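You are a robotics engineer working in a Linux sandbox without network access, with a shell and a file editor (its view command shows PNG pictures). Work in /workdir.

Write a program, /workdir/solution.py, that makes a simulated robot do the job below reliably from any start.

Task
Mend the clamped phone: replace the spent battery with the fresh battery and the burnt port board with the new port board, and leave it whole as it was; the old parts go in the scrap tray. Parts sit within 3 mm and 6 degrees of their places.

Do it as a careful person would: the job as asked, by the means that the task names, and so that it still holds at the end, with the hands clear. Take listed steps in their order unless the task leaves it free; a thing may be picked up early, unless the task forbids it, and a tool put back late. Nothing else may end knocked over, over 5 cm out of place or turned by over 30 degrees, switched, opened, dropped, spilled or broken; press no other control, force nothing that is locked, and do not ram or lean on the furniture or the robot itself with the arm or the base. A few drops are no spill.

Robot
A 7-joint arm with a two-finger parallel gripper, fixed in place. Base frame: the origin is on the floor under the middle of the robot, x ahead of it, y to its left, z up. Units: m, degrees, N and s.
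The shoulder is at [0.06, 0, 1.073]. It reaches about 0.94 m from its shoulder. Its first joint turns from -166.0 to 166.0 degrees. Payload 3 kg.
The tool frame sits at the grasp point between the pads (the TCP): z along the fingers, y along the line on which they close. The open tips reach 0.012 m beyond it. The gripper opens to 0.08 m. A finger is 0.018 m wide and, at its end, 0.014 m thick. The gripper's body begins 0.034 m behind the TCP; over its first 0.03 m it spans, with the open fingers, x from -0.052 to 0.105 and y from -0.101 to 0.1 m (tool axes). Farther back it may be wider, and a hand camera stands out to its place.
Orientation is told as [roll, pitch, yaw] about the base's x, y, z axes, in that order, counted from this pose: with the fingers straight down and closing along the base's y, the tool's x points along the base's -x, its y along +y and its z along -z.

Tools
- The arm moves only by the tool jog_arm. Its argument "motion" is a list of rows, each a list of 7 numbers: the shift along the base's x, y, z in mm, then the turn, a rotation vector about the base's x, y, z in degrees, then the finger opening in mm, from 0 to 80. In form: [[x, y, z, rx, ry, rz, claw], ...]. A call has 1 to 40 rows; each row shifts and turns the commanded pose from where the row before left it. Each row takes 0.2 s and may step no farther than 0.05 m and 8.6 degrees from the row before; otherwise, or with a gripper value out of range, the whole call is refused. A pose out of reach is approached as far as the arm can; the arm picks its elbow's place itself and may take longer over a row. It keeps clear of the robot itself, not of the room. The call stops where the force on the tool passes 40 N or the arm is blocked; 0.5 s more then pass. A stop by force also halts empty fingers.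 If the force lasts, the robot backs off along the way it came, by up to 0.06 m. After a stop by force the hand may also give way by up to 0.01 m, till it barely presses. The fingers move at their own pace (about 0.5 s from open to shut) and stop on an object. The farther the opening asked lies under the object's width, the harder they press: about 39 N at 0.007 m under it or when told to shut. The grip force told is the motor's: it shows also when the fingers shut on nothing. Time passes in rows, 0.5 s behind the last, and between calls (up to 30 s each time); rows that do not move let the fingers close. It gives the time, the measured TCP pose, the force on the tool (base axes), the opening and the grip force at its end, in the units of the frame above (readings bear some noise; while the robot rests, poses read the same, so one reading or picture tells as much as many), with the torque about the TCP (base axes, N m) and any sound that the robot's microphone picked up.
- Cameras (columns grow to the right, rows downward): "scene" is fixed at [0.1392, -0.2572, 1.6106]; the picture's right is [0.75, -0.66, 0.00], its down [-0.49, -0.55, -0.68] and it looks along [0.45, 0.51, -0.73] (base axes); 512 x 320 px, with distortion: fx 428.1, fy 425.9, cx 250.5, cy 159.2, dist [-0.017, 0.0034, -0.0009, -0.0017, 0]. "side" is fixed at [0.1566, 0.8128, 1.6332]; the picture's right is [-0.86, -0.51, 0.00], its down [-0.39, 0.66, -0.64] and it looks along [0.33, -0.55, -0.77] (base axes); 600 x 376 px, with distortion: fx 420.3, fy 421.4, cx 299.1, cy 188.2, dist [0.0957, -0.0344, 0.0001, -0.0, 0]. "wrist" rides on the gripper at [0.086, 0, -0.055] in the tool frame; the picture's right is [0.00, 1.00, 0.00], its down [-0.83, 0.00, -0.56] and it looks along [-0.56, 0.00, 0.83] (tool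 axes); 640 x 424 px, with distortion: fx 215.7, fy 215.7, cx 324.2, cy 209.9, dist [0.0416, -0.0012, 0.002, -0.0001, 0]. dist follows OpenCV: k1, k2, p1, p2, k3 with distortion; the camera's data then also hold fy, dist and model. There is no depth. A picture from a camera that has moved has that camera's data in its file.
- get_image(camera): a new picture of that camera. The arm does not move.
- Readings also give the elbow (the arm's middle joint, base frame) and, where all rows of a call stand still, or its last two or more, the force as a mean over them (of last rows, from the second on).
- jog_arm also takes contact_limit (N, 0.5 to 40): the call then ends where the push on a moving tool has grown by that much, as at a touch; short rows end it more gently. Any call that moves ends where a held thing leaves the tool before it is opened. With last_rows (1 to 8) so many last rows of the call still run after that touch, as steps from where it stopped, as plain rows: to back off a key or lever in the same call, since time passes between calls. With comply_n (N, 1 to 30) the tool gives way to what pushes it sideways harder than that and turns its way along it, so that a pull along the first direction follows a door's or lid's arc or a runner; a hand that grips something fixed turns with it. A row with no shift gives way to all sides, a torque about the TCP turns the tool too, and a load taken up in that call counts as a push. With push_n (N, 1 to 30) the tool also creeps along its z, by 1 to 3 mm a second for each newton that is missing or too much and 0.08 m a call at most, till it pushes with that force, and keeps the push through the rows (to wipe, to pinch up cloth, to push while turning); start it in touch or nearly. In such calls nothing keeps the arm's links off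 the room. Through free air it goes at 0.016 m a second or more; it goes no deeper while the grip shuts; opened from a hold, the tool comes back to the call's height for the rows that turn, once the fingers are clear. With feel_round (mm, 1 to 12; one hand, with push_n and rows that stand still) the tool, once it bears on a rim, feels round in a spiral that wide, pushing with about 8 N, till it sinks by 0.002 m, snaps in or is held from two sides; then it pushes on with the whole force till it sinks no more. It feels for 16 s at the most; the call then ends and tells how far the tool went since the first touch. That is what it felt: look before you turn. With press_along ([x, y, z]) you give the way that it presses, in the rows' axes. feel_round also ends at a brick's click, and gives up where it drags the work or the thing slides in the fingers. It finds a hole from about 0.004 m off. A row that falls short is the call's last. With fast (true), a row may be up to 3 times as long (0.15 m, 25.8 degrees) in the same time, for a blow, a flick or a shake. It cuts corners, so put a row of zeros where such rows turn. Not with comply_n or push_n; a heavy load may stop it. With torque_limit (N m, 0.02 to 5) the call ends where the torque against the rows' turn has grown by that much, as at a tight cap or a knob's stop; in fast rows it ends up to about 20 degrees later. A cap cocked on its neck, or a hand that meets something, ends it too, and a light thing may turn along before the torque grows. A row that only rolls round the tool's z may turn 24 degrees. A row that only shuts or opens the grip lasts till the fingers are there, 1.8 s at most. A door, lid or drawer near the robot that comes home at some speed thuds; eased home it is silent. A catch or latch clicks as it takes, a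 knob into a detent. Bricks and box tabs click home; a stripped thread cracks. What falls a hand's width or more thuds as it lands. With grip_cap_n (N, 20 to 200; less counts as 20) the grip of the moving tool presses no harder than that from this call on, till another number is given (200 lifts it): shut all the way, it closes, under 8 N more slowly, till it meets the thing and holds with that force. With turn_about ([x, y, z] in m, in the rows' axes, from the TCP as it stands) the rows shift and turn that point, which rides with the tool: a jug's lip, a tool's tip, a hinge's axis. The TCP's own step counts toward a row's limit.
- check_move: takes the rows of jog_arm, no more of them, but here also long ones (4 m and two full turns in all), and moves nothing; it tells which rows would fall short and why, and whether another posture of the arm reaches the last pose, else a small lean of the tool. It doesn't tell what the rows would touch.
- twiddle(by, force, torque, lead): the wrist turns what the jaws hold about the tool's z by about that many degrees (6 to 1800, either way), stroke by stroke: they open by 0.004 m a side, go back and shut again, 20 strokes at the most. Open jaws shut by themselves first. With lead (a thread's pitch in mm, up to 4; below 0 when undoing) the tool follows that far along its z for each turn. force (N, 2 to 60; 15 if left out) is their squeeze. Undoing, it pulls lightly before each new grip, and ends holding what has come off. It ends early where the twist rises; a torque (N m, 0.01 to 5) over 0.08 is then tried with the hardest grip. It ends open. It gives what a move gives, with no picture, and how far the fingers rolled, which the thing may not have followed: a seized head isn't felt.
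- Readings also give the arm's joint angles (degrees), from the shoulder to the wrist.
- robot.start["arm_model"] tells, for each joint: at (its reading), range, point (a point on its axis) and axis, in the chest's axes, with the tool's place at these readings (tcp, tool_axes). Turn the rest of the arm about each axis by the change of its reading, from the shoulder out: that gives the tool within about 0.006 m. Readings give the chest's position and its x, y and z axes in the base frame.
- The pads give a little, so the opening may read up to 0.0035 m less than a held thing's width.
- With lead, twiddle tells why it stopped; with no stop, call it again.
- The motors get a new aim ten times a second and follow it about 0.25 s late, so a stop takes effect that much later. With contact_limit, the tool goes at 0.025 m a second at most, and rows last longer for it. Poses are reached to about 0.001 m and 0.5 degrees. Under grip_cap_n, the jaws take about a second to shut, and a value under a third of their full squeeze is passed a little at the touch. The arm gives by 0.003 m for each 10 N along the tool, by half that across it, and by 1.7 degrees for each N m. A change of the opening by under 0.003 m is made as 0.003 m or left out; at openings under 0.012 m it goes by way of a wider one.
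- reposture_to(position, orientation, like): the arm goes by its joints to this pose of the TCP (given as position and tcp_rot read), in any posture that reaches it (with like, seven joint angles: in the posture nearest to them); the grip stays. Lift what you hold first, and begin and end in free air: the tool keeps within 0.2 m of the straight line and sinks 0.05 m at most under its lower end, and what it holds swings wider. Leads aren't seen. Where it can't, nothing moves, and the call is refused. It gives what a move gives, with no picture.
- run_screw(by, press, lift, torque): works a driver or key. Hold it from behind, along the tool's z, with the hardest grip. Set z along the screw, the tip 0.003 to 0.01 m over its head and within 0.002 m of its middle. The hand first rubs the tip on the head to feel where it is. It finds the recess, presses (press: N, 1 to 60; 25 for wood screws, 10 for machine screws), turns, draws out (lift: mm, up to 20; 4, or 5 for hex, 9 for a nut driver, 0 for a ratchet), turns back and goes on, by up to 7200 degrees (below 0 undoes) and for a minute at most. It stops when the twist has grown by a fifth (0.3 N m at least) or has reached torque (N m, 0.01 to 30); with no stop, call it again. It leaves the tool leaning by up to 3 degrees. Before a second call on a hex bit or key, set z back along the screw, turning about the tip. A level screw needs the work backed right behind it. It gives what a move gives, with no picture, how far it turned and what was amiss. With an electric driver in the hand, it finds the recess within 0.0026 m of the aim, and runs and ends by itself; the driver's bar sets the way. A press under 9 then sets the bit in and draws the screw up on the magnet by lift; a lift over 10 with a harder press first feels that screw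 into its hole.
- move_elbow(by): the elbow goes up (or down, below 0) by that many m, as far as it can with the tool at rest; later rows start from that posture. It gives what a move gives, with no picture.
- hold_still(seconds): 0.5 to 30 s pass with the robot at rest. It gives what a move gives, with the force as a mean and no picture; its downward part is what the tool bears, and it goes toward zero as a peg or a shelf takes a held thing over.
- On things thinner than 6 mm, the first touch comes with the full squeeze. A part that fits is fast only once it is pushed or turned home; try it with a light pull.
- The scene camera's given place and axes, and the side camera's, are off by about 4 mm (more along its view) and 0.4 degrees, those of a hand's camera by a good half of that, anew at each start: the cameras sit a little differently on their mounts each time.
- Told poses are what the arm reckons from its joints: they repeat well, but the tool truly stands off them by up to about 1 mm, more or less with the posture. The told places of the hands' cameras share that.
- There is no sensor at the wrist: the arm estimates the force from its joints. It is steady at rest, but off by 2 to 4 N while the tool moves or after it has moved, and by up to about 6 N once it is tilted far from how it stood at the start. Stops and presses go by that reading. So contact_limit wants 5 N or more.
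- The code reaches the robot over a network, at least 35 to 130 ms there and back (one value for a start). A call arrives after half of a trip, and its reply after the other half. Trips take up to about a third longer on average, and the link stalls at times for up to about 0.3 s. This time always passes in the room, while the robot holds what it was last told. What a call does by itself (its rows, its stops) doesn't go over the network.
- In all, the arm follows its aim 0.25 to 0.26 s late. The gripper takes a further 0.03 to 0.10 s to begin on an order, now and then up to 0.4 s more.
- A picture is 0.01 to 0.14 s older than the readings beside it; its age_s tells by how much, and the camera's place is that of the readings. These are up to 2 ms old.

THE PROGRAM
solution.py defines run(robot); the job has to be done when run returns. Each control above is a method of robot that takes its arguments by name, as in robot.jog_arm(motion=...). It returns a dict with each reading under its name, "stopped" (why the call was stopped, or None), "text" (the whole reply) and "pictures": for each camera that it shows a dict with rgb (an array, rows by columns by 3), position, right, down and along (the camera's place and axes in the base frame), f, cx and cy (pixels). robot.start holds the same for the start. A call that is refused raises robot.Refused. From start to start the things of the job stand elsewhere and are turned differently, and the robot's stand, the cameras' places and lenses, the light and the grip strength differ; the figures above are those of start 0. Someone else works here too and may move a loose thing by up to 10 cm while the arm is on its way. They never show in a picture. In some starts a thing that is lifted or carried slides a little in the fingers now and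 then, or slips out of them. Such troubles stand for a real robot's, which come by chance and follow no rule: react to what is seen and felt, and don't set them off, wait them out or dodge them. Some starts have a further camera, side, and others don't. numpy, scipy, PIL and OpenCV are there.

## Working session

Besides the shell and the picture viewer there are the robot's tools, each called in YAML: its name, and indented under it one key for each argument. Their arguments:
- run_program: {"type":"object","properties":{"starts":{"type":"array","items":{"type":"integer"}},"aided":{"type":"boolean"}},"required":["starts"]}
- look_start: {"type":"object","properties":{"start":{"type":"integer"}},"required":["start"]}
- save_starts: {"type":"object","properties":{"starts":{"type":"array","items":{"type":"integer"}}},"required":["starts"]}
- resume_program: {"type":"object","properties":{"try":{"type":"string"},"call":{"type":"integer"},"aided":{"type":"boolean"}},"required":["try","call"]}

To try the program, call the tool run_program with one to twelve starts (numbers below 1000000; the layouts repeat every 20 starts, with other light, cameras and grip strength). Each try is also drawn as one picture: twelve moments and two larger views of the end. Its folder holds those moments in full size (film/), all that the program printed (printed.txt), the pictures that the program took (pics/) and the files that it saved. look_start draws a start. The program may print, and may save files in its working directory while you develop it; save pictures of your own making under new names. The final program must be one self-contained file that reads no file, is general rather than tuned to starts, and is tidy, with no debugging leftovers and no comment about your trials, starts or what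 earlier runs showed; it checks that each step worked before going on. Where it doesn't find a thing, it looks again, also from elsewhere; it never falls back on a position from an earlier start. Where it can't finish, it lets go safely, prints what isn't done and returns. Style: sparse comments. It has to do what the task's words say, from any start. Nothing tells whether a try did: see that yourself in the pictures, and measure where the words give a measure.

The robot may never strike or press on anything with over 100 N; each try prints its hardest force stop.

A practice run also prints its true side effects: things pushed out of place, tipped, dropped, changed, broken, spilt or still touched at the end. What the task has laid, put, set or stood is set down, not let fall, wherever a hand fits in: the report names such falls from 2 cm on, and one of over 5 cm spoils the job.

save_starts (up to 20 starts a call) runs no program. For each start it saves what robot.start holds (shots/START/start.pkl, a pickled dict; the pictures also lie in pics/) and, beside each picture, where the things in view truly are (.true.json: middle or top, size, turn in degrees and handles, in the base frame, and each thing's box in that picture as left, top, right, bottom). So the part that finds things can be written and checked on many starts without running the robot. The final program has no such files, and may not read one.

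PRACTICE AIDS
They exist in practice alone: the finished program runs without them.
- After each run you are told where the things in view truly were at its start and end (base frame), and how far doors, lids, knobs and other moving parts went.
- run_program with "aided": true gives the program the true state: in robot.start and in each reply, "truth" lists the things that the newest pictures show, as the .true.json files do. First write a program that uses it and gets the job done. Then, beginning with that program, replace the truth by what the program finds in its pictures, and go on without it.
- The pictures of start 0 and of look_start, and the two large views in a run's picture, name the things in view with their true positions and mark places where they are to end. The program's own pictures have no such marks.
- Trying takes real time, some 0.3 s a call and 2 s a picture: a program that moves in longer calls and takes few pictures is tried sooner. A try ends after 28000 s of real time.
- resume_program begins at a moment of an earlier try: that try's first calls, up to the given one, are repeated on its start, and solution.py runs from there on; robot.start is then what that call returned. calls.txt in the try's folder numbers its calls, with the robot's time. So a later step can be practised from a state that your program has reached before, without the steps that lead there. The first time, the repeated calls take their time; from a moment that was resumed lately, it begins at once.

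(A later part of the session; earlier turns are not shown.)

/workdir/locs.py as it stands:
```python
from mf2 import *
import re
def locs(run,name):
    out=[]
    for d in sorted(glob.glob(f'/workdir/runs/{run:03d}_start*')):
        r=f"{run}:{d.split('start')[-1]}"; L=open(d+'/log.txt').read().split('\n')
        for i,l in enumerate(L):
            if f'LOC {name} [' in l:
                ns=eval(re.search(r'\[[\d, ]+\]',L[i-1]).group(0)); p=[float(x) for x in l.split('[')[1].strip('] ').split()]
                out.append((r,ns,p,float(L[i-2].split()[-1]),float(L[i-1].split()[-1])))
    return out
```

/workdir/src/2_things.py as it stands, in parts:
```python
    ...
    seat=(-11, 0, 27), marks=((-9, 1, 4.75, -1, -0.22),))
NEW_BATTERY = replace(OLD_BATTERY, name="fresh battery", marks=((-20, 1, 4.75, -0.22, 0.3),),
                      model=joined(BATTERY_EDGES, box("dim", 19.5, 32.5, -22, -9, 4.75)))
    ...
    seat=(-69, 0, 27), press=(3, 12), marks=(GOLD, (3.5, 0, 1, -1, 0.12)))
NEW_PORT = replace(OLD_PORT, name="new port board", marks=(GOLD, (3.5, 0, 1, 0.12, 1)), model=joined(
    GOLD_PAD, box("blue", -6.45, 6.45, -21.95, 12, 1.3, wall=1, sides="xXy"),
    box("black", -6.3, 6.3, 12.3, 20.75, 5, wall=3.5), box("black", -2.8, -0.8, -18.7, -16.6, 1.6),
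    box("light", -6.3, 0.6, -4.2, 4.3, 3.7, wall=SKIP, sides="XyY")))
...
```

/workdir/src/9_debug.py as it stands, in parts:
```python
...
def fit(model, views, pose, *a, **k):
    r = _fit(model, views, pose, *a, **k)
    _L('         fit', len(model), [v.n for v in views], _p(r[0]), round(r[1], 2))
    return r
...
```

```bash
cd /workdir && grep 'CAL' runs/02[23]_start*/log.txt | cut -c1-140; grep -v ' fit ' runs/023_start9/log.txt | awk '($1>=586 && $1<=593) || ($1>=704 && $1<=760)' | cut -c1-120 | sed 's/  */ /g; s/stopped in row.*changed.*/touch/' | head -70;  grep -v ' fit ' runs/023_start9/log.txt | awk '$1>760' | grep 'LOC\|PUSH\|heard\|MISH' | cut -c1-120 | sed 's/  */ /g'
```

```text
runs/022_start1/log.txt:23 CAL [745.8  148.2  741.91   0.     0.    -0.08] [ 2.46 -1.85 -0.87  0.03  0.14 -0.1 ]
runs/022_start3/log.txt:24 CAL [645.12 251.13 741.84   0.     0.     0.04] [ 0.45  0.06 -3.4  -0.17  0.12 -0.07]
runs/022_start6/log.txt:22 CAL [745.18 149.89 742.05   0.     0.    -0.13] [-0.43 -1.84  0.   -0.21 -0.14  0.27]
runs/023_start2/log.txt:22 CAL [744.8  151.98 740.83   0.     0.     0.13] [ 1.54 -0.68 -4.21 -0.12 -0.15  0.16]
runs/023_start4/log.txt:22 CAL [694.5   99.52 741.32   0.     0.    -0.04] [ 0.69  0.21 -1.31 -0.16  0.11  0.01]
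runs/023_start5/log.txt:23 CAL [644.96 200.29 740.6    0.     0.    -0.05] [ 0.99 -3.53  4.31 -0.36  0.    0.15]
runs/023_start7/log.txt:23 CAL [644.97 200.76 740.72   0.     0.    -0.03] [-0.35  0.95  1.83 -0.07  0.11  0.05]
runs/023_start8/log.txt:23 CAL [645.   100.74 741.97   0.     0.    -0.15] [ 1.51 -0.27  1.39 -0.15 -0.22  0.33]
runs/023_start9/log.txt:22 CAL [645.49  99.74 740.97   0.     0.    -0.21] [ 1.92  0.31 -0.27 -0.04 -0.16  0.35]
586 HAND flex [-12.56 -11.26 32.07 0.01 0.13 -0.17] change [ 0.02 0.04 -0.19 0. 0.11 -0. ]
587 push from [ 39.85 -10.89 45.83 0.2 0. 0.51]
588 jog [ 40.15 -11.39 44.43 0.2 0. 0.61] F [0.3 0.3 0.5] w 13.0 
588 jog [ 40.25 -11.39 43.93 0.2 0. 0.61] F [0.5 0.1 2.2] w 13.0 
589 jog [ 40.25 -11.29 43.73 0.3 0. 0.61] F [0.1 0.2 3.3] w 13.0 
590 jog [ 40.25 -11.29 43.63 0.3 0. 0.61] F [-0.9 0. 5.5] w 13.0 
591 jog [ 39.55 -11.59 43.83 0.2 -0.1 0.51] F [1.8 0.6 1.3] w 13.0 
591 PUSH False peak 5.3 sank 2.0
592 jog [ 39.15 -10.19 44.03 0.2 0. 0.81] F [-1.3 2.8 0.9] w 17.3 heard: pop 
704 push from [ 40.85 -11.29 45.33 -0.1 0.1 0.51]
705 jog [ 40.95 -11.19 44.53 -0.1 0.2 0.51] F [1.1 0.1 2.4] w 13.0 
706 jog [ 40.95 -11.19 44.23 -0. 0.2 0.51] F [1.2 0.2 3.7] w 13.0 
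706 jog [ 41.15 -11.29 44.03 0.1 0.2 0.51] F [0.9 0.2 5.4] w 13.0 
706 HAND flex [-11.77 -11.68 31.14 0.02 1.28 -0.03] change [ 0.32 -0.08 0.41 -0. 1.07 0.07]
706 OFF flex [0.35 3.45]
707 jog [ 41.35 -11.29 43.83 0.1 0.2 0.51] F [-0.4 0. 7.9] w 13.0 
708 jog [ 41.35 -11.29 44.13 -0.1 0.2 0.51] F [1.5 0.3 2.9] w 13.0 
708 PUSH False peak 6.3 sank 1.2
717 LOC flex [-11.74 -12.38 30.16 -0. -0. 0.92]
717 OFF flex [1.32 1.16]
718 shut [ 36.06 -14.11 83.83 -0.1 -0.02 22.21] 0.0
722 push from [ 39.95 -10.99 48.73 0. 0. 0.71]
723 jog [ 39.75 -11.09 47.63 0. 0. 0.71] F [1.1 1.6 0.9] w 0.0 
724 jog [ 39.65 -11.09 46.93 0. 0. 0.71] F [1.3 1.9 1.5] w 0.0 
724 jog [ 39.75 -11.09 46.63 0. 0. 0.71] F [0.8 2.2 3.3] w 0.0 
725 jog [ 39.85 -11.09 46.63 0. 0. 0.71] F [-0.2 1.9 5.8] w 0.0 
725 HAND flex [-11.65 -12.37 30.09 -0. 1.12 0.87] change [ 0.49 -0.64 -1.13 0. 1.12 0.16]
725 OFF flex [1.26 2.23]
726 jog [ 39.55 -11.59 46.63 0.1 0. 0.21] F [1.2 3. 4.7] w 0.0 
726 HAND flex [-11.95 -12.54 30.15 0.1 1.12 0.5 ] change [ 0.49 -0.79 -1.08 0. 1.12 0.29]
726 OFF flex [1.06 2.3 ]
727 jog [ 39.65 -11.59 46.53 -0. 0.1 0.21] F [0.4 2.3 5.1] w 0.0 
727 HAND flex [-11.8 -12.52 30.12 0. 1.2 0.48] change [ 0.57 -0.74 -1.1 0. 1.1 0.27]
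727 OFF flex [1.02 2.34]
728 jog [ 39.65 -11.69 46.73 0.1 -0. -0.29] F [1.8 2.4 4.6] w 0.0 
728 HAND flex [-11.84 -12.34 30.03 0.1 1.35 0.18] change [ 0.52 -0.94 -1.29 -0. 1.35 0.47]
728 OFF flex [0.53 2.42]
729 jog [ 39.65 -11.69 46.63 0.1 -0. -0.29] F [1.8 2.5 6.3] w 0.0 
730 jog [ 39.65 -11.69 46.53 0.1 -0. -0.29] F [ 0. 2.2 10.3] w 0.0 
730 jog [ 39.65 -11.69 46.53 0.1 -0. -0.29] F [-1. 2.1 12.5] w 0.0 
731 jog [ 39.75 -11.69 46.43 0. 0. -0.29] F [-2.3 0.2 16.2] w 0.0 
732 jog [ 39.65 -11.69 46.43 -0. -0.1 -0.29] F [-0.4 0.5 17.6] w 0.0 
733 jog [ 39.65 -11.69 46.33 -0. -0.2 -0.29] F [-2.1 0.2 21.3] w 0.0 
734 jog [ 39.65 -11.69 46.33 -0. -0.2 -0.29] F [-3.3 0.1 23.9] w 0.0 
734 jog [ 39.65 -11.69 46.33 -0. -0.2 -0.39] F [-4.7 -0.1 27.4] w 0.0 
735 jog [ 39.65 -11.59 46.33 0.1 -0.3 -0.39] F [-3. 0.4 28.9] w 0.0 
736 jog [ 39.65 -11.59 46.23 0.1 -0.3 -0.39] F [-4.5 0. 32.7] w 0.0 
737 jog [ 39.75 -11.59 46.23 0.1 -0.3 -0.39] F [-5.7 -0.1 34.9] w 0.0 
737 jog [ 39.75 -11.59 46.23 0.1 -0.3 -0.39] F [-7.5 -0.4 39.2] w 0.0 
738 jog [ 39.55 -11.49 46.83 0.1 -0.2 -0.29] F [1.2 2.5 1.5] w 0.0 
738 PUSH False peak 38.3 sank 1.9
745 LOC flex [-12.18 -12.14 30.14 0. -0. 0.15]
745 OFF flex [0.29 1.14]
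750 LOC flex [-12.18 -12.14 30.13 0. -0. 0.14]
756 jog [ 40.15 -11.49 46.03 0. -0.1 0.21] F [0.1 0.8 2.3] w 17.0 stopped in row 6: the force on the too
759 jog [ 40.56 -12.69 44.03 0. -0.1 0.21] F [0.3 0.9 2.8] w 17.0 stopped in row 5: the force on the too
759 straddle True [ 40.56 -12.69 44.03 0. -0.1 0.21] depth 1.5
760 shut [ 40.66 -12.69 44.13 0.1 -0.1 0.21] 13.0
773 PUSH False peak 5.9 sank 2.7
781 LOC flex [-12.36 -12.01 30.31 0. 0.02 -0.84]
801 jog [ 40.75 -11.49 46.63 -0. -0.3 -0.39] F [-1.1 0.8 7.1] w 0.3 heard: snap stopped in row 1: the for
802 PUSH True peak 36.8 sank 2.2
802 jog [ 40.15 -11.49 56.93 -0. -0.5 -0.39] F [1.1 0.7 1.3] w 0.0 heard: pop 
808 LOC flex [-12.02 -12.06 30.13 0. -0. -0.45]
814 LOC flex [-11.99 -12.07 30.11 -0. -0. -0.46]
832 PUSH False peak 4.8 sank 2.4
841 LOC flex [-12.01 -12.42 30.13 -0. -0. 0.49]
862 jog [ 40.15 -10.79 46.63 -0.1 -0.3 -0.59] F [-1.1 1.3 8.1] w 0.2 heard: snap stopped in row 1: the for
863 PUSH True peak 36.3 sank 1.9
864 jog [ 41.25 -10.29 56.83 -0.1 -0.4 -0.59] F [ 0.6 -0.3 0.9] w 0.0 heard: pop 
870 LOC flex [-11.94 -12.1 30.09 0. -0. 1.7 ]
876 LOC flex [-11.94 -12.08 30.11 -0. -0. 1.7 ]
902 PUSH False peak 7.3 sank 2.3
910 LOC flex [-12.04 -12.16 30.1 0. -0. -0. ]
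930 PUSH False peak 36.3 sank 2.5
936 LOC flex [-12.04 -11.68 30.31 0. 0.02 -1.01]
```

```bash
cd /workdir && python - <<'E'
from locs import *
S=[s for s in locs(23,'flex') if s[0]=='23:9' and s[2][2]>20]
for r,ns,p,*_ in S[-13:]:
    vs=[V(r,n) for n in ns]; out=[]
    for t in (NEW_BATTERY,NEW_PORT):
        q,a,_=fit(t.model,vs,P6(vs[0],[*t.seat,0,0,0]),(2,2,3,2,2,2)); out+=[rel(vs[0],q),round(a,2)]
    print(ns,p[:3],p[5],*out)
E
grep -n 'heard' runs/023_start9/log.txt | cut -c1-150 | tail -8; grep -c . runs/023_start9/calls.txt; grep -n ' 59[0-3]\.' runs/023_start9/calls.txt
```

```text
[223, 224, 225] [-12.71, -16.52, 30.0] 3.56 [-11.43   0.14  27.71   0.    -0.38  -2.13] 0.69 [-69.25  -0.11  26.88  -0.14   0.2   -0.27] 0.55
[227, 228, 229] [-12.71, -16.52, 29.97] 3.58 [-11.42   0.07  27.79  -0.12  -0.19  -2.11] 0.68 [-69.26  -0.08  26.81  -0.24   0.17  -0.23] 0.54
[247, 248, 249] [-11.74, -12.38, 30.16] 0.92 [-11.33  -0.2   27.8   -0.11  -0.24   0.88] 0.71 [-69.29  -0.1   26.84   0.03  -0.34  -0.37] 0.46
[254, 255, 256] [-12.18, -12.14, 30.14] 0.15 [-11.33   0.35  27.79  -0.2   -0.25  -0.38] 0.71 [-69.18  -0.23  27.16  -0.17  -0.61  -0.18] 0.51
[257, 258, 259] [-12.18, -12.14, 30.13] 0.14 [-11.34   0.33  27.79  -0.14  -0.23  -0.38] 0.72 [-69.2   -0.22  27.14  -0.39  -0.49  -0.2 ] 0.54
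[266, 267, 268] [-12.36, -12.01, 30.31] -0.84 [-11.43   0.09  27.79  -0.17  -0.23   0.52] 0.69 [-69.24  -0.18  26.98   0.1   -0.45  -0.35] 0.53
[271, 272, 273] [-12.02, -12.06, 30.13] -0.45 [-11.27   0.34  27.77  -0.06  -0.26   0.17] 0.71 [-69.25  -0.13  27.    -0.21  -0.53  -0.3 ] 0.51
[274, 275, 276] [-11.99, -12.07, 30.11] -0.46 [-11.25   0.35  27.79  -0.08  -0.21   0.14] 0.71 [-69.23  -0.22  26.97   0.43  -0.66  -0.47] 0.54
[283, 284, 285] [-12.01, -12.42, 30.13] 0.49 [-11.4    0.23  27.8   -0.15  -0.25   0.5 ] 0.71 [-69.29  -0.13  26.87  -0.    -0.37  -0.36] 0.45
[290, 291, 292] [-11.94, -12.1, 30.09] 1.7 [-11.33   0.11  27.82  -0.19  -0.19  -0.43] 0.71 [-69.28  -0.14  26.93  -0.04  -0.38  -0.45] 0.47
[293, 294, 295] [-11.94, -12.08, 30.11] 1.7 [-11.31   0.11  27.78  -0.09  -0.23  -0.41] 0.71 [-69.28  -0.09  26.87  -0.02  -0.4   -0.49] 0.47
[306, 307, 308] [-12.04, -12.16, 30.1] -0.0 [-11.23   0.15  27.74  -0.11  -0.28   1.17] 0.69 [-69.19  -0.22  27.16  -0.3   -0.9   -0.27] 0.53
[310, 311, 312] [-12.04, -11.68, 30.31] -1.01 [-11.22   0.45  27.83  -0.2   -0.23   0.32] 0.7 [-69.28  -0.11  26.92  -0.13  -0.18  -0.34] 0.52
448:421       jog [-68.98  22.51  50.63   0.     0.    89.91] F [ 1.4 -0.1  2.1] w 12.2 heard: pop 
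547:496       jog [-66.54  11.91  45.33   0.    -0.16  90.31] F [ 0.7 -0.1  9.7] w 0.0 heard: snap 
628:558       jog [-10.99   0.72  45.53   0.    -0.1    0.01] F [-0.7  0.6 16.5] w 0.0 heard: snap 
671:592       jog [ 39.15 -10.19  44.03   0.2    0.     0.81] F [-1.3  2.8  0.9] w 17.3 heard: pop 
946:801       jog [ 40.75 -11.49  46.63  -0.    -0.3   -0.39] F [-1.1  0.8  7.1] w 0.3 heard: snap stopped in row 1: the force on the tool passed its 
949:802       jog [ 40.15 -11.49  56.93  -0.    -0.5   -0.39] F [1.1 0.7 1.3] w 0.0 heard: pop 
1043:862       jog [ 40.15 -10.79  46.63  -0.1   -0.3   -0.59] F [-1.1  1.3  8.1] w 0.2 heard: snap stopped in row 1: the force on the tool passed its
1046:864       jog [ 41.25 -10.29  56.83  -0.1   -0.4   -0.59] F [ 0.6 -0.3  0.9] w 0.0 heard: pop 
964
575:575 590.7 s jog_arm
576:576 592.0 s jog_arm
577:577 593.3 s jog_arm
```

```bash
cd /workdir && for s in 2 4 5 7 8; do echo == $s; grep -v ' fit ' runs/023_start$s/log.txt | awk '/OUT burnt/{f=1} /IN fresh/{f=0} f' | grep 'PUSH\|OFF\|heard\|MISH\|push from' | cut -c1-100 | sed 's/  */ /g; s/stopped.*//; s/ new port board//; s/ fresh battery//' | cut -d' ' -f2- | tr '\n' ';' ; echo; done; grep -v ' fit ' runs/023_start7/log.txt | grep -A3 -B3 'slipped' | cut -c1-130 | sed 's/  */ /g'; grep -B8 -A3 'MISHAP' runs/023_start4/log.txt | cut -c1-130 | sed 's/  */ /g'
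```

```text
== 2
push from [-69.55 22.97 42.77 0.72 -0.38 91.67];OFF [0.52 1. ];PUSH False peak 29.9 sank 1.5;OFF [2.67 0.98];push from [-69.95 22.47 43.17 0.56 -0.55 91.17];OFF [0.37 1.2 ];jog [-69.35 22.57 41.47 0.32 -0.63 91.07] F [-2.2 -3.4 7.2] w 12.1 heard: snap ;PUSH True peak 8.4 sank 1.7;OFF [ 0.34 -0.3 ];push from [-11.4 -1.06 43.97 0.1 0.1 -0.03];OFF [0.43 0.75];PUSH False peak 29.0 sank 2.4;OFF [0.45 0.81];push from [-10.5 0.34 47.07 0.1 -0.1 -0.23];OFF [0.93 0.44];OFF [0.53 0.45];jog [-10.8 0.14 45.37 0.1 -0.3 0.27] F [-3.8 -3.5 18.2] w 0.0 heard: snap ;PUSH True peak 18.1 sank 1.7;OFF [ 0.63 -0.22];
== 4
push from [-68.52 22.23 42.68 0.94 -1.1 89.73];OFF [0.76 2.1 ];OFF [0.52 1.95];PUSH False peak 26.1 sank 1.2;OFF [1.91 0.92];push from [-65.51 11.74 47.48 0.01 0.16 85.64];OFF [1.44 1.67];OFF [1.35 3.19];OFF [0.87 1.28];OFF [0.62 1.21];jog [-65.81 12.24 44.78 -0. -0.16 89.54] F [-0.5 2.4 9.6] w 0.0 heard: snap ;PUSH True peak 9.1 sank 2.3;OFF [ 0.67 -0.32];push from [-11.1 0.17 44.68 0.1 0.1 0.14];OFF [0.76 0.44];OFF [0.47 0.45];jog [-10.6 -0.03 40.88 0. -0.2 0.14] F [1.7 1. 1.8] w 55.0 heard: snap ;PUSH True peak 28.9 sank 3.8;OFF [ 0.34 -0.31];
== 5
push from [-69.08 21.24 44.3 0.63 -0.63 90.35];OFF [0.46 1.58];PUSH False peak 28.5 sank 2.1;OFF [0.28 1.07];push from [-65.88 11.95 48.4 0.08 -0.08 90.15];OFF [0.38 2.22];jog [-66.28 12.05 45.6 -0.08 -0.24 90.15] F [ 0. 1.5 13. ] w 0.0 heard: snap ;PUSH True peak 11.7 sank 2.3;OFF [ 0.17 -0.06];push from [-11.26 -0.4 43.7 -0.3 0.2 -0.05];OFF [0.3 1.03];PUSH False peak 27.4 sank 2.0;OFF [0.17 0.88];push from [-10.56 -0. 47. 0.3 -0.1 0.15];OFF [0.28 0.83];jog [-10.26 0.3 45.9 0.1 0. 0.15] F [ 0.7 1.1 11.7] w 0.0 heard: snap ;PUSH True peak 9.6 sank 1.0;OFF [ 0.29 -0.31];
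== 7
push from [-68.88 21.91 44.48 0.54 -1.02 88.62];OFF [0.41 1.25];PUSH False peak 27.4 sank 2.3;OFF [0.36 0.93];push from [-65.68 11.61 48.38 0.16 -0. 89.13];OFF [0.55 1.47];jog [-66.08 11.91 45.78 0.08 -0.24 89.13] F [-2.8 0.8 9.2] w 0.0 heard: snap ;PUSH True peak 7.0 sank 2.1;OFF [ 0.33 -0.25];push from [-11.07 -0.67 44.48 -0.4 0.4 -0.17];OFF [0.63 0.79];OFF [0.52 0.88];jog [-10.67 -0.67 41.78 0. -0.1 0.23] F [-3.9 1. 18.9] w 54.9 heard: snap ;PUSH True peak 17.5 sank 2.7;OFF [ 0.42 -0.15];
== 8
push from [-68.76 21.19 45.63 -0.15 -0.79 90.54];jog [-69.06 20.59 42.43 -0.31 -1.1 90.54] F [-0.1 -1.3 4.1] w 11.8 heard: snap ;PUSH True peak 3.7 sank 3.2;OFF [ 0.27 -0.24];push from [-11.3 -1.16 43.53 -0. 0.2 0.25];OFF [0.52 1.05];PUSH False peak 29.0 sank 2.0;OFF [0.62 1.08];push from [-10.51 1.54 47.63 0.1 -0. -0.05];OFF [0.69 1.28];OFF [0.44 1.63];jog [-10.71 1.04 45.33 0.1 -0.2 -0.05] F [-1.2 -0.1 17.5] w 0.0 heard: snap ;PUSH True peak 16.5 sank 2.2;OFF [ 0.36 -0.1 ];
392 HAND spent battery [-11.63 0.96 33.98 0.12 -0.03 -0.03] change [-0.19 0.79 -0.1 0.02 0.07 0.01]
392 PICKED spent battery
394 jog [-11.87 8.33 57.58 0.1 -0.1 -0.07] F [-1.1 1. 2.3] w 0.0 stopped in row 1: the held thing left the tool
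394 MISHAP the part slipped out of the fingers [-11.87 8.33 57.58 0.1 -0.1 -0.07]
401 LOC spent battery [-10.8 -0.19 28.14 -0. -0.01 0.85]
407 LOC scrap tray [-20.54 351.95 -0.47 -0. -0.01 0. ]
412 LOC scrap tray [-20.35 352.02 -0.38 -0. 0. -0.01]
--
663 HAND shield [ 44.36 -203.56 8.94 -0.11 0.06 0.1 ] change [ 0.02 1.11 0.11 -0.1 0.05 0.07]
663 PICKED shield
666 jog [55.83 0.27 57.08 0.1 -0.3 0.03] F [-1.7 0.3 1.7] w 0.0 stopped in row 6: the held thing left the tool; the 
666 MISHAP the part slipped out of the fingers [55.83 0.27 57.08 0.1 -0.3 0.03]
673 LOC shield [54.87 0.39 30.21 0. 0. 0.51]
673 OFF shield [0.56 1.21]
675 shut [51.33 -0.14 84.28 -0.18 -0.14 22.03] 0.0
255 fit 59 [92] [-69.11 -0.61 27.36 0. -0. 0.39] 0.61
256 shut [-68.62 22.63 40.98 -0.31 -0. 90.64] 11.9
258 jog [-69.12 22.43 49.18 -0.24 0.08 90.54] F [ 0.3 1.7 -0.5] w 11.9 heard: pop 
258 fit 122 [93] [ 0.09 0.11 0.08 -0. 0. -0.02] 0.54
258 fit 59 [93] [-69.55 -0.48 35.01 0.27 0.01 0.05] 0.45
258 fit 59 [93] [-69.54 -0.74 35.31 -0.08 -0.07 -0.3 ] 0.45
258 fit 59 [93] [-76.39 2.82 35.34 -0.43 -0.02 0.42] 0.37
258 fit 59 [93] [-77.02 -3.35 31.78 -0.15 -0.36 0.07] 0.37
258 MISHAP the burnt port board doesn't show between the fingers [-69.12 22.43 49.18 -0.24 0.08 90.54]
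260 jog [-68.52 22.53 41.18 -0.24 0.08 90.54] F [-0.9 1.3 1.3] w 11.9 heard: snap stopped in row 6: the force on the
264 fit 122 [94] [ 0.16 -0.24 -0.3 -0. 0. -0.02] 0.93
264 fit 59 [94] [-69.16 -1.48 29.71 2.54 2.08 0.1 ] 0.81
```

```bash
cd /workdir && wc -l src/*.py && cat src/1_vision.py
```

```text
  274 src/1_vision.py
  112 src/2_things.py
  154 src/3_arm.py
  373 src/4_job.py
   74 src/9_debug.py
  987 total
"""Mend the clamped phone: a fresh battery and a new port board go in, the old ones to the tray.

Lengths are in mm, angles in degrees, poses are 4x4 matrices in the base frame. A thing's own
frame has its origin under its middle, x towards the phone's camera end and z up.
"""
from collections import Counter
from dataclasses import dataclass, replace

import cv2
import numpy as np
from scipy.spatial.transform import Rotation


def pose_of(x=0.0, y=0.0, z=0.0, rx=0.0, ry=0.0, rz=0.0):
    pose = np.eye(4)
    pose[:3, :3] = Rotation.from_euler("xyz", [rx, ry, rz], degrees=True).as_matrix()
    pose[:3, 3] = x, y, z
    return pose


def inverse(pose):
    return np.linalg.inv(pose)


def apply(pose, points):
    return np.asarray(points, float) @ pose[:3, :3].T + pose[:3, 3]


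def shifted(pose, shift):
    pose = pose.copy()
    pose[:3, 3] += shift
    return pose


def at_height(pose, z):
    return shifted(pose, [0, 0, z - pose[2, 3]])


def heading(pose):
    return np.degrees(np.arctan2(-pose[0, 1], pose[1, 1]))


def levelled(pose):
    return pose_of(*pose[:3, 3], rz=heading(pose))


def tilt(pose):
    return np.degrees(np.arccos(min(1.0, abs(pose[2, 2]))))


def difference(start, goal):
    """Shift and rotation vector, in base axes, that take one pose to another."""
    turn = Rotation.from_matrix(goal[:3, :3] @ start[:3, :3].T).as_rotvec(degrees=True)
    return np.r_[goal[:3, 3] - start[:3, 3], turn]


def moved(pose, step):
    pose = shifted(pose, step[:3])
    pose[:3, :3] = Rotation.from_rotvec(step[3:6], degrees=True).as_matrix() @ pose[:3, :3]
    return pose


# ---------------------------------------------------------------- seeing

CHANNELS = {
    "light": lambda r, g, b: np.minimum(np.minimum(r, g), b),
    "dim": lambda r, g, b: -np.minimum(np.minimum(r, g), b),
    "black": lambda r, g, b: -np.maximum(np.maximum(r, g), b),
    "red": lambda r, g, b: r - np.maximum(g, b),
    "warm": lambda r, g, b: r - b,
    "blue": lambda r, g, b: b - r,
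    "yellow": lambda r, g, b: np.minimum(r, g) - b,
    "purple": lambda r, g, b: 2 * (np.minimum(r, b) - g),
    "blueness": lambda r, g, b: (b - r) / (b + r + 10),
}
SKIP = -1.0
EDGE = np.dtype([("at", float, 3), ("out", float, 3), ("wall", float), ("channel", "U8")])


def edges(channel, points, outward, z, wall):
    rows = np.zeros(len(points), EDGE)
    rows["at"][:, :2], rows["at"][:, 2] = points, z
    rows["out"][:, :2], rows["wall"], rows["channel"] = outward, wall, channel
    return rows


def box(channel, x0, x1, y0, y1, z, wall=0.0, sides="xXyY", corner=1.0):
    """Edge points of a level rectangle that stands out in a channel.

    Where its side faces the camera, the edge is taken wall mm lower, or not at all (SKIP).
    """
    rows = []
    for side in sides:
        lo, hi = (y0, y1) if side in "xX" else (x0, x1)
        run = np.linspace(lo + corner, hi - corner, int(np.clip((hi - lo) / 1.8, 2, 14)))
        fixed = np.full(len(run), {"x": x0, "X": x1, "y": y0, "Y": y1}[side])
        sign = 1 if side.isupper() else -1
        if side in "xX":
            rows.append(edges(channel, np.c_[fixed, run], (sign, 0), z, wall))
        else:
            rows.append(edges(channel, np.c_[run, fixed], (0, sign), z, wall))
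    return np.concatenate(rows)


def disc(channel, x, y, radius, z, wall=0.0):
    angles = np.linspace(0, 2 * np.pi, 16 if radius < 8 else 28, endpoint=False)
    outward = np.c_[np.cos(angles), np.sin(angles)]
    return edges(channel, outward * radius + (x, y), outward, z, wall)


def arrow(channel, x0, x1, half, z):
    share = np.linspace(0.15, 0.75, 5)
    slant = np.array([half, x1 - x0]) / np.hypot(half, x1 - x0)
    flanks = [edges(channel, np.c_[x0 + share * (x1 - x0), s * half * (1 - share)],
                    slant * (1, s), z, 0) for s in (1, -1)]
    return np.concatenate([box(channel, x0, x1, -half, half, z, sides="x"), *flanks])


class View:
    """A picture with its camera; for the wrist camera also where the fingers were."""

    def __init__(self, picture, mount=None, tool=None, opening=0.0):
        self.rgb = cv2.GaussianBlur(np.asarray(picture["rgb"], np.float32), (0, 0), 0.6)
        self.focal = np.array([picture["f"], picture.get("fy", picture["f"])])
        self.centre = np.array([picture["cx"], picture["cy"]])
        self.dist = np.array(picture.get("dist", np.zeros(5)), float)
        axes = np.array([picture["right"], picture["down"], picture["along"]], float).T
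        self.told = pose_of(*np.array(picture["position"]) * 1000)
        self.told[:3, :3] = Rotation.from_matrix(axes).as_matrix()
        self.pose = self.told if mount is None else self.told @ mount
        self.tool, self.opening, self.cache = tool, opening, {}

    def channel(self, name):
        if name not in self.cache:
            self.cache[name] = CHANNELS[name](*cv2.split(self.rgb))
        return self.cache[name]

    def project(self, points):
        local = apply(inverse(self.pose), points)
        x, y = np.moveaxis(local[..., :2] / np.maximum(local[..., 2:], 1.0), -1, 0).clip(-3, 3)
        k1, k2, p1, p2, k3 = self.dist
        r = x * x + y * y
        gain = 1 + r * (k1 + r * (k2 + r * k3))
        bent = np.stack([x * gain + 2 * p1 * x * y + p2 * (r + 2 * x * x),
                         y * gain + 2 * p2 * x * y + p1 * (r + 2 * y * y)], -1)
        return bent * self.focal + self.centre

    def sees(self, points):
        pixels = self.project(points)
        size = np.array(self.rgb.shape[1::-1])
        seen = np.all((pixels > 3) & (pixels < size - 4), -1)
        seen &= apply(inverse(self.pose), points)[..., 2] > 20
        if self.tool is None:
            return seen
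        eye = apply(inverse(self.tool), self.pose[:3, 3])
        rays = apply(inverse(self.tool), points) - eye
        for face in (10.0, 0.0, -9.0):
            share = (face - eye[0]) / np.minimum(rays[..., 0], -1e-6)
            side = np.abs(eye[1] + share * rays[..., 1]) - self.opening / 2
            z = eye[2] + share * rays[..., 2]
            finger = (z < 13.5) & (side > -1.5) & (side < 17 + 1.2 * np.maximum(0, 6 - z))
            seen &= ~((share < 1) & (finger | (z < -27)))
        return seen

    def sample(self, name, pixels):
        pixels = pixels.astype(np.float32)
        return cv2.remap(self.channel(name), pixels[..., 0], pixels[..., 1], cv2.INTER_LINEAR,
                         borderMode=cv2.BORDER_REPLICATE)

    def match(self, model, pose, reach):
        """Find the model's edges within reach pixels of where the pose puts them."""
        at, out = apply(pose, model["at"]), model["out"] @ pose[:3, :3].T
        sight = self.pose[:3, 3] - at
        slant = np.sum(sight * out, 1) / np.abs(sight @ pose[:3, 2])
        usable = self.sees(at) & ((model["wall"] >= 0) | (slant < 0.02))
        local = model["at"] - np.outer(model["wall"].clip(0) * (slant > 0), (0, 0, 1))
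        model, local, out = model[usable], local[usable], out[usable]
        at = apply(pose, local)
        pixels = self.project(at)
        along = self.project(at + 0.2 * np.cross(pose[:3, 2], out)) - pixels
        along /= np.linalg.norm(along, axis=1, keepdims=True) + 1e-9
        normal = along[:, ::-1] * (1, -1)
        normal *= np.sign(np.sum(normal * (self.project(at + 0.2 * out) - pixels), 1))[:, None]
        steps = np.arange(-reach - 1.0, reach + 1.1, 0.5)
        profile = np.zeros((len(at), len(steps)))
        for name in np.unique(model["channel"]):
            k = model["channel"] == name
            line = pixels[k, None] + steps[:, None] * normal[k, None]
            profile[k] = sum(self.sample(name, line + s * along[k, None]) for s in (-1, 0, 1)) / 3
        fall = profile[:, :-2] - profile[:, 2:]
        before, middle, after, steps = fall[:, :-2], fall[:, 1:-1], fall[:, 2:], steps[2:-2]
        peaks = np.where((middle >= before) & (middle >= after), middle, 0).clip(0)
        best = np.arange(len(at)), np.argmax(np.sqrt(peaks) * np.exp(-(steps / reach) ** 2 / 2), 1)
        bend = np.minimum(before[best] + after[best] - 2 * middle[best], -1e-6)
        offset = steps[best[1]] + 0.25 * np.clip((before[best] - after[best]) / bend, -1, 1)
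        weight = np.clip((peaks[best] - 3) / 9, 0, 1)
        return local, pixels + offset[:, None] * normal, normal, weight


def fit(model, views, pose, spread, reaches=(5, 3, 2, 2), mount=None):
    """Fit a pose to the views' edges; spread is how far each of its six values may be off.

    With a mount given, the camera's place on the hand is fitted too. Returns the pose, the share
    of the edges that agree with it, and the mount.
    """
    spread = np.r_[spread, [] if mount is None else [3, 3, 4, 0.5, 0.5, 0.5]]
    values = np.zeros(len(spread))

    def unpack(values):
        if mount is not None:
            for view in views:
                view.pose = view.told @ mount @ pose_of(*values[6:])
        return pose @ pose_of(*values[:6])

    def misses(values):
        trial = unpack(values)
        return np.concatenate([np.sum((view.project(apply(trial, at)) - pixels) * normal, 1)
                               for view, (at, pixels, normal, _) in zip(views, found)])

    for reach in reaches:
        found = [view.match(model, unpack(values), reach) for view in views]
        strength = np.concatenate([f[3] for f in found])
        miss = misses(values)
        slopes = np.array([misses(values + step) - miss
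                           for step in np.eye(len(values)) * 0.01]).T / 0.01
        for width in (reach / 2, reach / 3, reach / 4):
            weight = strength / (1 + (miss / width) ** 2) ** 2 / 0.5 ** 2
            step = np.linalg.solve(slopes.T * weight @ slopes + np.diag(spread ** -2.0),
                                   -slopes.T @ (weight * miss) - values / spread ** 2)
            values, miss = values + step, miss + slopes @ step
    agreeing = np.sum(strength * (np.abs(miss) < 0.9)) / max(len(miss), 0.35 * len(model) * len(views))
    return unpack(values), agreeing, None if mount is None else mount @ pose_of(*values[6:])


def search(model, view, guess, radius, turn, cell, count=3):
    """Best (score, pose) pairs for the model in the plane of the guess, within radius and turn."""
    size = np.linalg.norm(model["at"][:, :2], axis=1).max()
    near, margin = int(radius / cell) + 1, int(size / cell) + 2
    axis = np.arange(-near - margin, near + margin + 1) * cell
    x, y = np.meshgrid(axis, axis)
    bearings = np.arange(16) * np.pi / 8
    keys = [(name, round(z)) for name, z in zip(model["channel"], model["at"][:, 2])]
    responses = {}
    for name, z in set(keys):
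        points = apply(guess, np.stack([x, y, np.full(x.shape, z)], -1))
        flat = cv2.GaussianBlur(view.sample(name, view.project(points)), (0, 0), 0.6)
        gy, gx = np.gradient(flat)
        scale = 1 / (np.hypot(gx, gy) + 6)
        hidden = ~view.sees(points)
        responses[name, z] = []
        for bearing in bearings:
            response = (-(gx * np.cos(bearing) + gy * np.sin(bearing)) * scale).clip(0) ** 2
            response = cv2.dilate(response.astype(np.float32), np.ones((3, 3))) * 0.7 + response * 0.3
            response[hidden] = 0.2
            responses[name, z].append((response * 60).astype(np.int16))
    width, best = 2 * near + 1, []
    for angle in np.linspace(-turn, turn, 2 * int(np.radians(turn) * size / cell / 1.5 + 1) + 1):
        turned = pose_of(rz=angle)
        starts = np.rint(apply(turned, model["at"])[:, :2] / cell).astype(int) + margin
        out = apply(turned, model["out"])
        bins = np.rint(np.arctan2(out[:, 1], out[:, 0]) * 8 / np.pi).astype(int) % 16
        total = np.zeros((width, width), np.int16)
        for key, k, (i, j) in zip(keys, bins, starts):
            total += responses[key][k][j:j + width, i:i + width]
        for _ in range(2):
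            j, i = np.unravel_index(np.argmax(total), total.shape)
            best.append((total[j, i] / 60 / len(model), (i - near) * cell, (j - near) * cell, angle))
            total[max(j - 6, 0):j + 7, max(i - 6, 0):i + 7] = 0
    kept = []
    for score, dx, dy, angle in sorted(best, reverse=True):
        if len(kept) < count and all(np.hypot(dx - k[1], dy - k[2]) > 5 * cell
                                     or 15 < abs(angle - k[3]) < 345 for k in kept):
            kept.append((score, dx, dy, angle))
    return [(score, guess @ pose_of(dx, dy, rz=angle)) for score, dx, dy, angle in kept]
```

```bash
cd /workdir && cat src/2_things.py src/3_arm.py
```

```text
# ---------------------------------------------------------------- the things

FINGERS_DOWN = np.diag([-1.0, 1.0, -1.0, 1.0])
TIP = 12.0  # from the TCP to the fingertips


@dataclass(frozen=True)
class Grip:
    """Where the TCP stands on a thing, and how wide the thing and the open fingers are there."""
    x: float
    y: float
    z: float
    turn: float
    width: float
    opening: float
    slack: float = 0  # how far the fingers may be set off along the thing

    def hand(self, lean=0.0, flip=0.0):
        """The tool's pose; a leaning hand is set back and stands on its fingertips' corner."""
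        corner = pose_of(-9 * np.sign(lean), 0, -TIP)
        stand = pose_of(self.x, self.y, self.z, rz=self.turn + flip)
        stand = stand @ pose_of(-self.slack * np.clip(lean / 8, -1, 1))
        return stand @ corner @ pose_of(ry=-lean) @ inverse(corner) @ FINGERS_DOWN


@dataclass(frozen=True, eq=False)
class Thing:
    name: str
    model: np.ndarray
    size: tuple  # length, width and height
    grips: tuple = (Grip(0, 0, 40, 0, 0, 80),)  # the first one also fits in the phone
    seat: tuple = (0, 0, 0)  # in the clamp's frame
    press: tuple = (0, 0)  # where fingertips push it home
    marks: tuple = ()  # x, y, z and range of blueness of patches that tell it from lookalikes
    squeeze: float = 60
    levels: tuple = (3, 16, 29)  # heights over the mat at which it is sought

    def corners(self):
        return np.array([(a * self.size[0] / 2, b * self.size[1] / 2, 0)
                         for a in (-1, 1) for b in (-1, 1)])

    def shows_marks(self, view, pose):
        for x, y, z, low, high in self.marks:
            patch = apply(pose, [[(x + a, y + b, z) for a in (-1, 0, 1)] for b in (-1.5, 0, 1.5)])
            tint = np.median(view.sample("blueness", view.project(patch)))
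            if view.sees(patch).all() and not low < tint < high:
                return False
        return True


def joined(*shapes):
    return np.concatenate(shapes)


def placed(model, shift):
    model = model.copy()
    model["at"] += shift
    return model


COVER = Thing("back cover", joined(
    box("purple", -81.15, 81.15, -37.7, 37.7, 6.9, wall=4, corner=11),
    disc("red", -4, 0, 14.8, 27.7), box("light", 48, 72.1, -15.1, 25, 7.9, corner=2),
    disc("black", 54.6, 17, 4, 8), disc("black", 65.1, 17, 4, 8)),
    size=(162, 75, 27.7), grips=(Grip(-4, 0, 22, 0, 38, 56), Grip(-4, 0, 22, 90, 38, 56)),
    seat=(0, 0, 28), press=(-4, 0))
SPEAKER = Thing("loudspeaker", joined(
    box("light", -5.8, 5.8, 3.8, 20.35, 6.7), box("light", -3.4, 3.4, -19.25, -8.6, 6.65),
    box("black", -8, 8, -28, 28, 6.2, wall=SKIP, corner=3)),
    size=(16, 56, 6.7), grips=(Grip(0, 0, 14.4, 0, 56, 63), Grip(0, 0, 14.4, 90, 16, 23, 18)),
    seat=(-68, 0, 27))
SHIELD = Thing("shield", joined(
    box("light", -12.9, 13.4, -23.15, 3, 4.55),
    *[disc(channel, x, 17, radius, 4.55) for x in (-0.2, 10.3)
      for channel, radius in (("light", 4.5), ("dim", 2.7))]),
    size=(38, 56, 4.5), grips=(Grip(0, 0, 12.8, 0, 56, 63), Grip(0, 0, 12.8, 90, 38, 45, 15)),
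    seat=(55, 0, 29))
FLEX = Thing("flex", joined(
    box("red", -51.5, 51.5, -6.03, 6.03, 3.35, sides="yY", corner=4),
    box("red", -51.5, 51.7, -6, 6, 3.4, sides="xX"), arrow("light", 38.2, 48, 4.5, 3.35),
    box("light", 51.5, 58.9, -7.08, 7.08, 3.3, wall=SKIP, sides="XyY"),
    box("black", -58.3, -51.5, -7, 7, 3.3, wall=SKIP, sides="xyY")),
    size=(117, 14, 3.4), grips=(Grip(52.8, -0.5, 12.6, 0, 14, 17), Grip(-54, 0, 12.6, 0, 14, 18)),
    seat=(-12, -12, 29), press=(52, 0), squeeze=20)
BATTERY_EDGES = joined(
    box("yellow", -41.05, -37.8, -27.1, 27.1, 4.75), box("yellow", 37.8, 41.05, -27.1, 27.1, 4.75),
    box("red", 42, 48, 8.9, 17.2, 2.7, sides="XyY"))
OLD_BATTERY = Thing(
    "spent battery", joined(BATTERY_EDGES, disc("dim", -9, -8, 15.8, 4.75)), size=(104, 56, 4.8),
    grips=(Grip(0, 0, 13.7, 0, 56, 63, 28), Grip(-30, 0, 13.7, 0, 56, 63), Grip(30, 0, 13.7, 0, 56, 63)),
    seat=(-11, 0, 27), marks=((-9, 1, 4.75, -1, -0.22),))
NEW_BATTERY = replace(OLD_BATTERY, name="fresh battery", marks=((-20, 1, 4.75, -0.22, 0.3),),
                      model=joined(BATTERY_EDGES, box("dim", 19.5, 32.5, -22, -9, 4.75)))
GOLD_PAD, GOLD = box("warm", -0.7, 4.2, -17.05, -6.9, 1.45, sides="XyY"), (2.6, -12, 1.45, -1, -0.1)
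OLD_PORT = Thing("burnt port board", joined(
    GOLD_PAD, box("black", -6.5, 6.5, -22, 11, 0.7, wall=0.7, sides="xXy"),
    box("black", -6.5, 6.5, 12.3, 20.7, 4.9, wall=4, sides="xXY")),
    size=(13, 44, 5), grips=(Grip(0, 22, 13.7, 90, 13, 19), Grip(0, 0, 12.2, 0, 43, 50)),
    seat=(-69, 0, 27), press=(3, 12), marks=(GOLD, (3.5, 0, 1, -1, 0.12)))
NEW_PORT = replace(OLD_PORT, name="new port board", marks=(GOLD, (3.5, 0, 1, 0.12, 1)), model=joined(
    GOLD_PAD, box("blue", -6.45, 6.45, -21.95, 12, 1.3, wall=1, sides="xXy"),
    box("black", -6.3, 6.3, 12.3, 20.75, 5, wall=3.5), box("black", -2.8, -0.8, -18.7, -16.6, 1.6),
    box("light", -6.3, 0.6, -4.2, 4.3, 3.7, wall=SKIP, sides="XyY")))
CLAMP_EDGES = joined(
    *[disc("light", x, y, 4.25, 11.5) for x in (-74.2, 74.2) for y in (-54.2, 54.2)],
    box("red", -45.85, 45.85, 38, 53.85, 26.15, wall=SKIP, sides="xXY"),
    box("red", -45.85, 45.85, -53.85, -40, 26.15, wall=SKIP, sides="xXy"))
PHONE = Thing("clamped phone", joined(CLAMP_EDGES, placed(COVER.model, COVER.seat)), (168, 128, 56))
TRAY = Thing("scrap tray", box("red", -74.8, 74.8, -69.8, 69.8, 19.5, wall=15.5, corner=14),
             size=(144, 134, 20), levels=(0,))


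# ---------------------------------------------------------------- the arm

SHOULDER = np.array([60.0, 0.0, 1073.0])
WRIST_RANGE = (-110, 200)


class Mishap(Exception):
    """A step went wrong in a way that looking again and retrying may mend."""


class Stuck(Exception):
    """The job can't go on."""


def wrist_turn(hand):
    """The hand's heading from the arm's own, unwrapped along the range of the last joint."""
    inward = (SHOULDER - hand[:3, 3])[:2]
    return (heading(hand) - np.degrees(np.arctan2(-inward[1], -inward[0])) + 135) % 360 - 135


def in_reach(hand):
    """Whether the arm gets there with the elbow still a little bent."""
    wrist = apply(inverse(hand), SHOULDER) + [0, 0, 207]
    stretch = np.hypot(np.hypot(*wrist[:2]) - 88, wrist[2])
    return stretch < 710 and WRIST_RANGE[0] - 1 < wrist_turn(hand) < WRIST_RANGE[1] + 1


def nearest_in_reach(hand):
    hand = moved(hand, [0, 0, 0, 0, 0, np.clip(wrist_turn(hand), *WRIST_RANGE) - wrist_turn(hand)])
    inward = (SHOULDER - hand[:3, 3]) * (1, 1, 0)
    nearer = (shifted(hand, inward * share) for share in np.arange(0, 0.5, 0.005))
    return next(filter(in_reach, nearer), hand)


class Arm:
    """Keeps the measured pose and the commanded one (aim); they differ by up to a millimetre."""

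    def __init__(self, robot):
        self.robot = robot
        self.mount = np.eye(4)
        self.holding = self.snapped = False
        self.read(robot.start)
        self.aim, self.claw = self.pose, min(self.width, 80.0)

    def read(self, reply):
        self.pose = pose_of(*np.array(reply["position"]) * 1000, *reply["tcp_rot"]) @ FINGERS_DOWN
        self.width = reply["width"] * 1000
        self.force = np.array(reply["ft_force"], float)
        self.listen(reply)

    def listen(self, reply):
        for line in reply["text"].split("\n"):
            if line.startswith("heard") and ("snap" in line or "pop" in line):
                self.snapped = line.rfind("snap") > line.rfind("pop")

    def view(self):
        reply = self.robot.get_image(camera="wrist")
        self.listen(reply)
        return View(reply["pictures"]["wrist"], self.mount, self.pose, self.width)

    def jog(self, step, count=1, **options):
        """Repeat a shift and turn; tells whether the rows ran to their end."""
        reply = self.robot.jog_arm(motion=[[*map(float, step), float(self.claw)]] * count, **options)
        self.read(reply)
        self.aim = moved(self.aim, np.asarray(step, float) * count)
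        if reply["stopped"]:
            way = np.asarray(step[:3]) / (np.linalg.norm(step[:3]) + 1e-9)
            self.aim = shifted(self.aim, way * (way @ (self.pose - self.aim)[:3, 3]))
            if np.abs(difference(self.aim, self.pose)).max() > 1.2:
                self.aim = self.pose
        if self.holding and (self.width < 5 or "left the tool" in str(reply["stopped"])):
            self.holding = False
            raise Mishap("the part slipped out of the fingers")
        return not reply["stopped"]

    def go(self, goal, pace=35.0, **options):
        """Go straight to a pose; tells whether the hand got there."""
        step = difference(self.aim, goal)
        count = int(max(np.linalg.norm(step[:3]) / pace, np.linalg.norm(step[3:]) / 7)) + 1
        free = all(self.jog(step / count, min(40, count - done), **options)
                   for done in range(0, count, 40))
        error = difference(self.aim, self.pose)
        if np.abs(error).max() > 3:
            self.aim = self.pose
            return False
        if free and np.abs(step).max() > 8:
            self.aim = moved(self.aim, 0.2 * error)
        return free

    def lift(self, by, pace=10.0):
        return self.go(shifted(self.aim, [0, 0, by]), pace)

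    def feel(self, goal, pace=5.0):
        """Go until something is touched; tells whether the way was free."""
        return self.go(goal, pace, contact_limit=6)

    def travel(self, goal, floor, opening=None):
        """Go to a pose by way of heights no lower than floor, and take the opening up there."""
        if self.aim[2, 3] < floor - 1 and not self.go(at_height(self.aim, floor), pace=20):
            raise Mishap("the hand can't rise")
        self.claw = opening or self.claw
        stops = [at_height(goal, max(goal[2, 3], floor))]
        turn = wrist_turn(goal) - wrist_turn(self.aim)
        if abs(turn) > 120:
            halfway = np.r_[(stops[0] - self.aim)[:3, 3], 0, 0, turn] / 2
            stops.insert(0, nearest_in_reach(moved(self.aim, halfway)))
        if not all(self.go(stop) or self.feel(stop) for stop in stops):
            raise Mishap("the arm was stopped on its way")
        if goal[2, 3] < floor and not self.feel(goal):
            raise Mishap("something is in the way")

    def open(self, width):
        self.holding, self.claw = False, min(width, 80.0)
        self.jog(np.zeros(6))

    def shut(self, squeeze=60):
        self.claw = 0.0
        self.jog(np.zeros(6), 2, grip_cap_n=squeeze)

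    def straddle(self, goal, depth):
        """Sink the open fingers beside a thing, aiming anew if they land on something."""
        aim = goal
        for enough in (1.3, 1.0, 0.7):
            if self.feel(aim, pace=1) or depth - (inverse(self.pose) @ goal)[2, 3] > enough:
                return True
            aim = shifted(aim, (goal - self.pose)[:3, 3] * (1, 1, 0))
            self.go(aim @ pose_of(z=-depth - 2), pace=3)
        return False

    def pull(self):
        """Draw the held part straight up till it comes free."""
        for rows in (6, 3, 3):
            if self.jog([0, 0, 1.5, 0, 0, 0], rows) and self.aim[2, 3] - self.pose[2, 3] < 2.5:
                return True
        return False

    def push(self, limit, steer):
        """Push down until a snap or the limit, steering at first touch; then take the load off."""
        rest, start, load = self.force[2], self.aim[2, 3], 0.0
        inward = (SHOULDER - self.pose[:3, 3])[:2]
        inward /= np.linalg.norm(inward)
        self.snapped = False
        while load < limit and start - self.aim[2, 3] < 26 and not self.snapped:
            if load > 3.5 and steer:
                steer = steer()
                continue
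            # Under load the arm yields outwards, so it is led inwards by as much.
            step = np.r_[0.2 * inward, -1.5] if load > 3.5 else (0, 0, -1.0)
            if not self.jog(np.r_[step, 0, 0, 0]):
                break
            load = self.force[2] - rest
        self.jog(difference(self.aim, self.pose))
```

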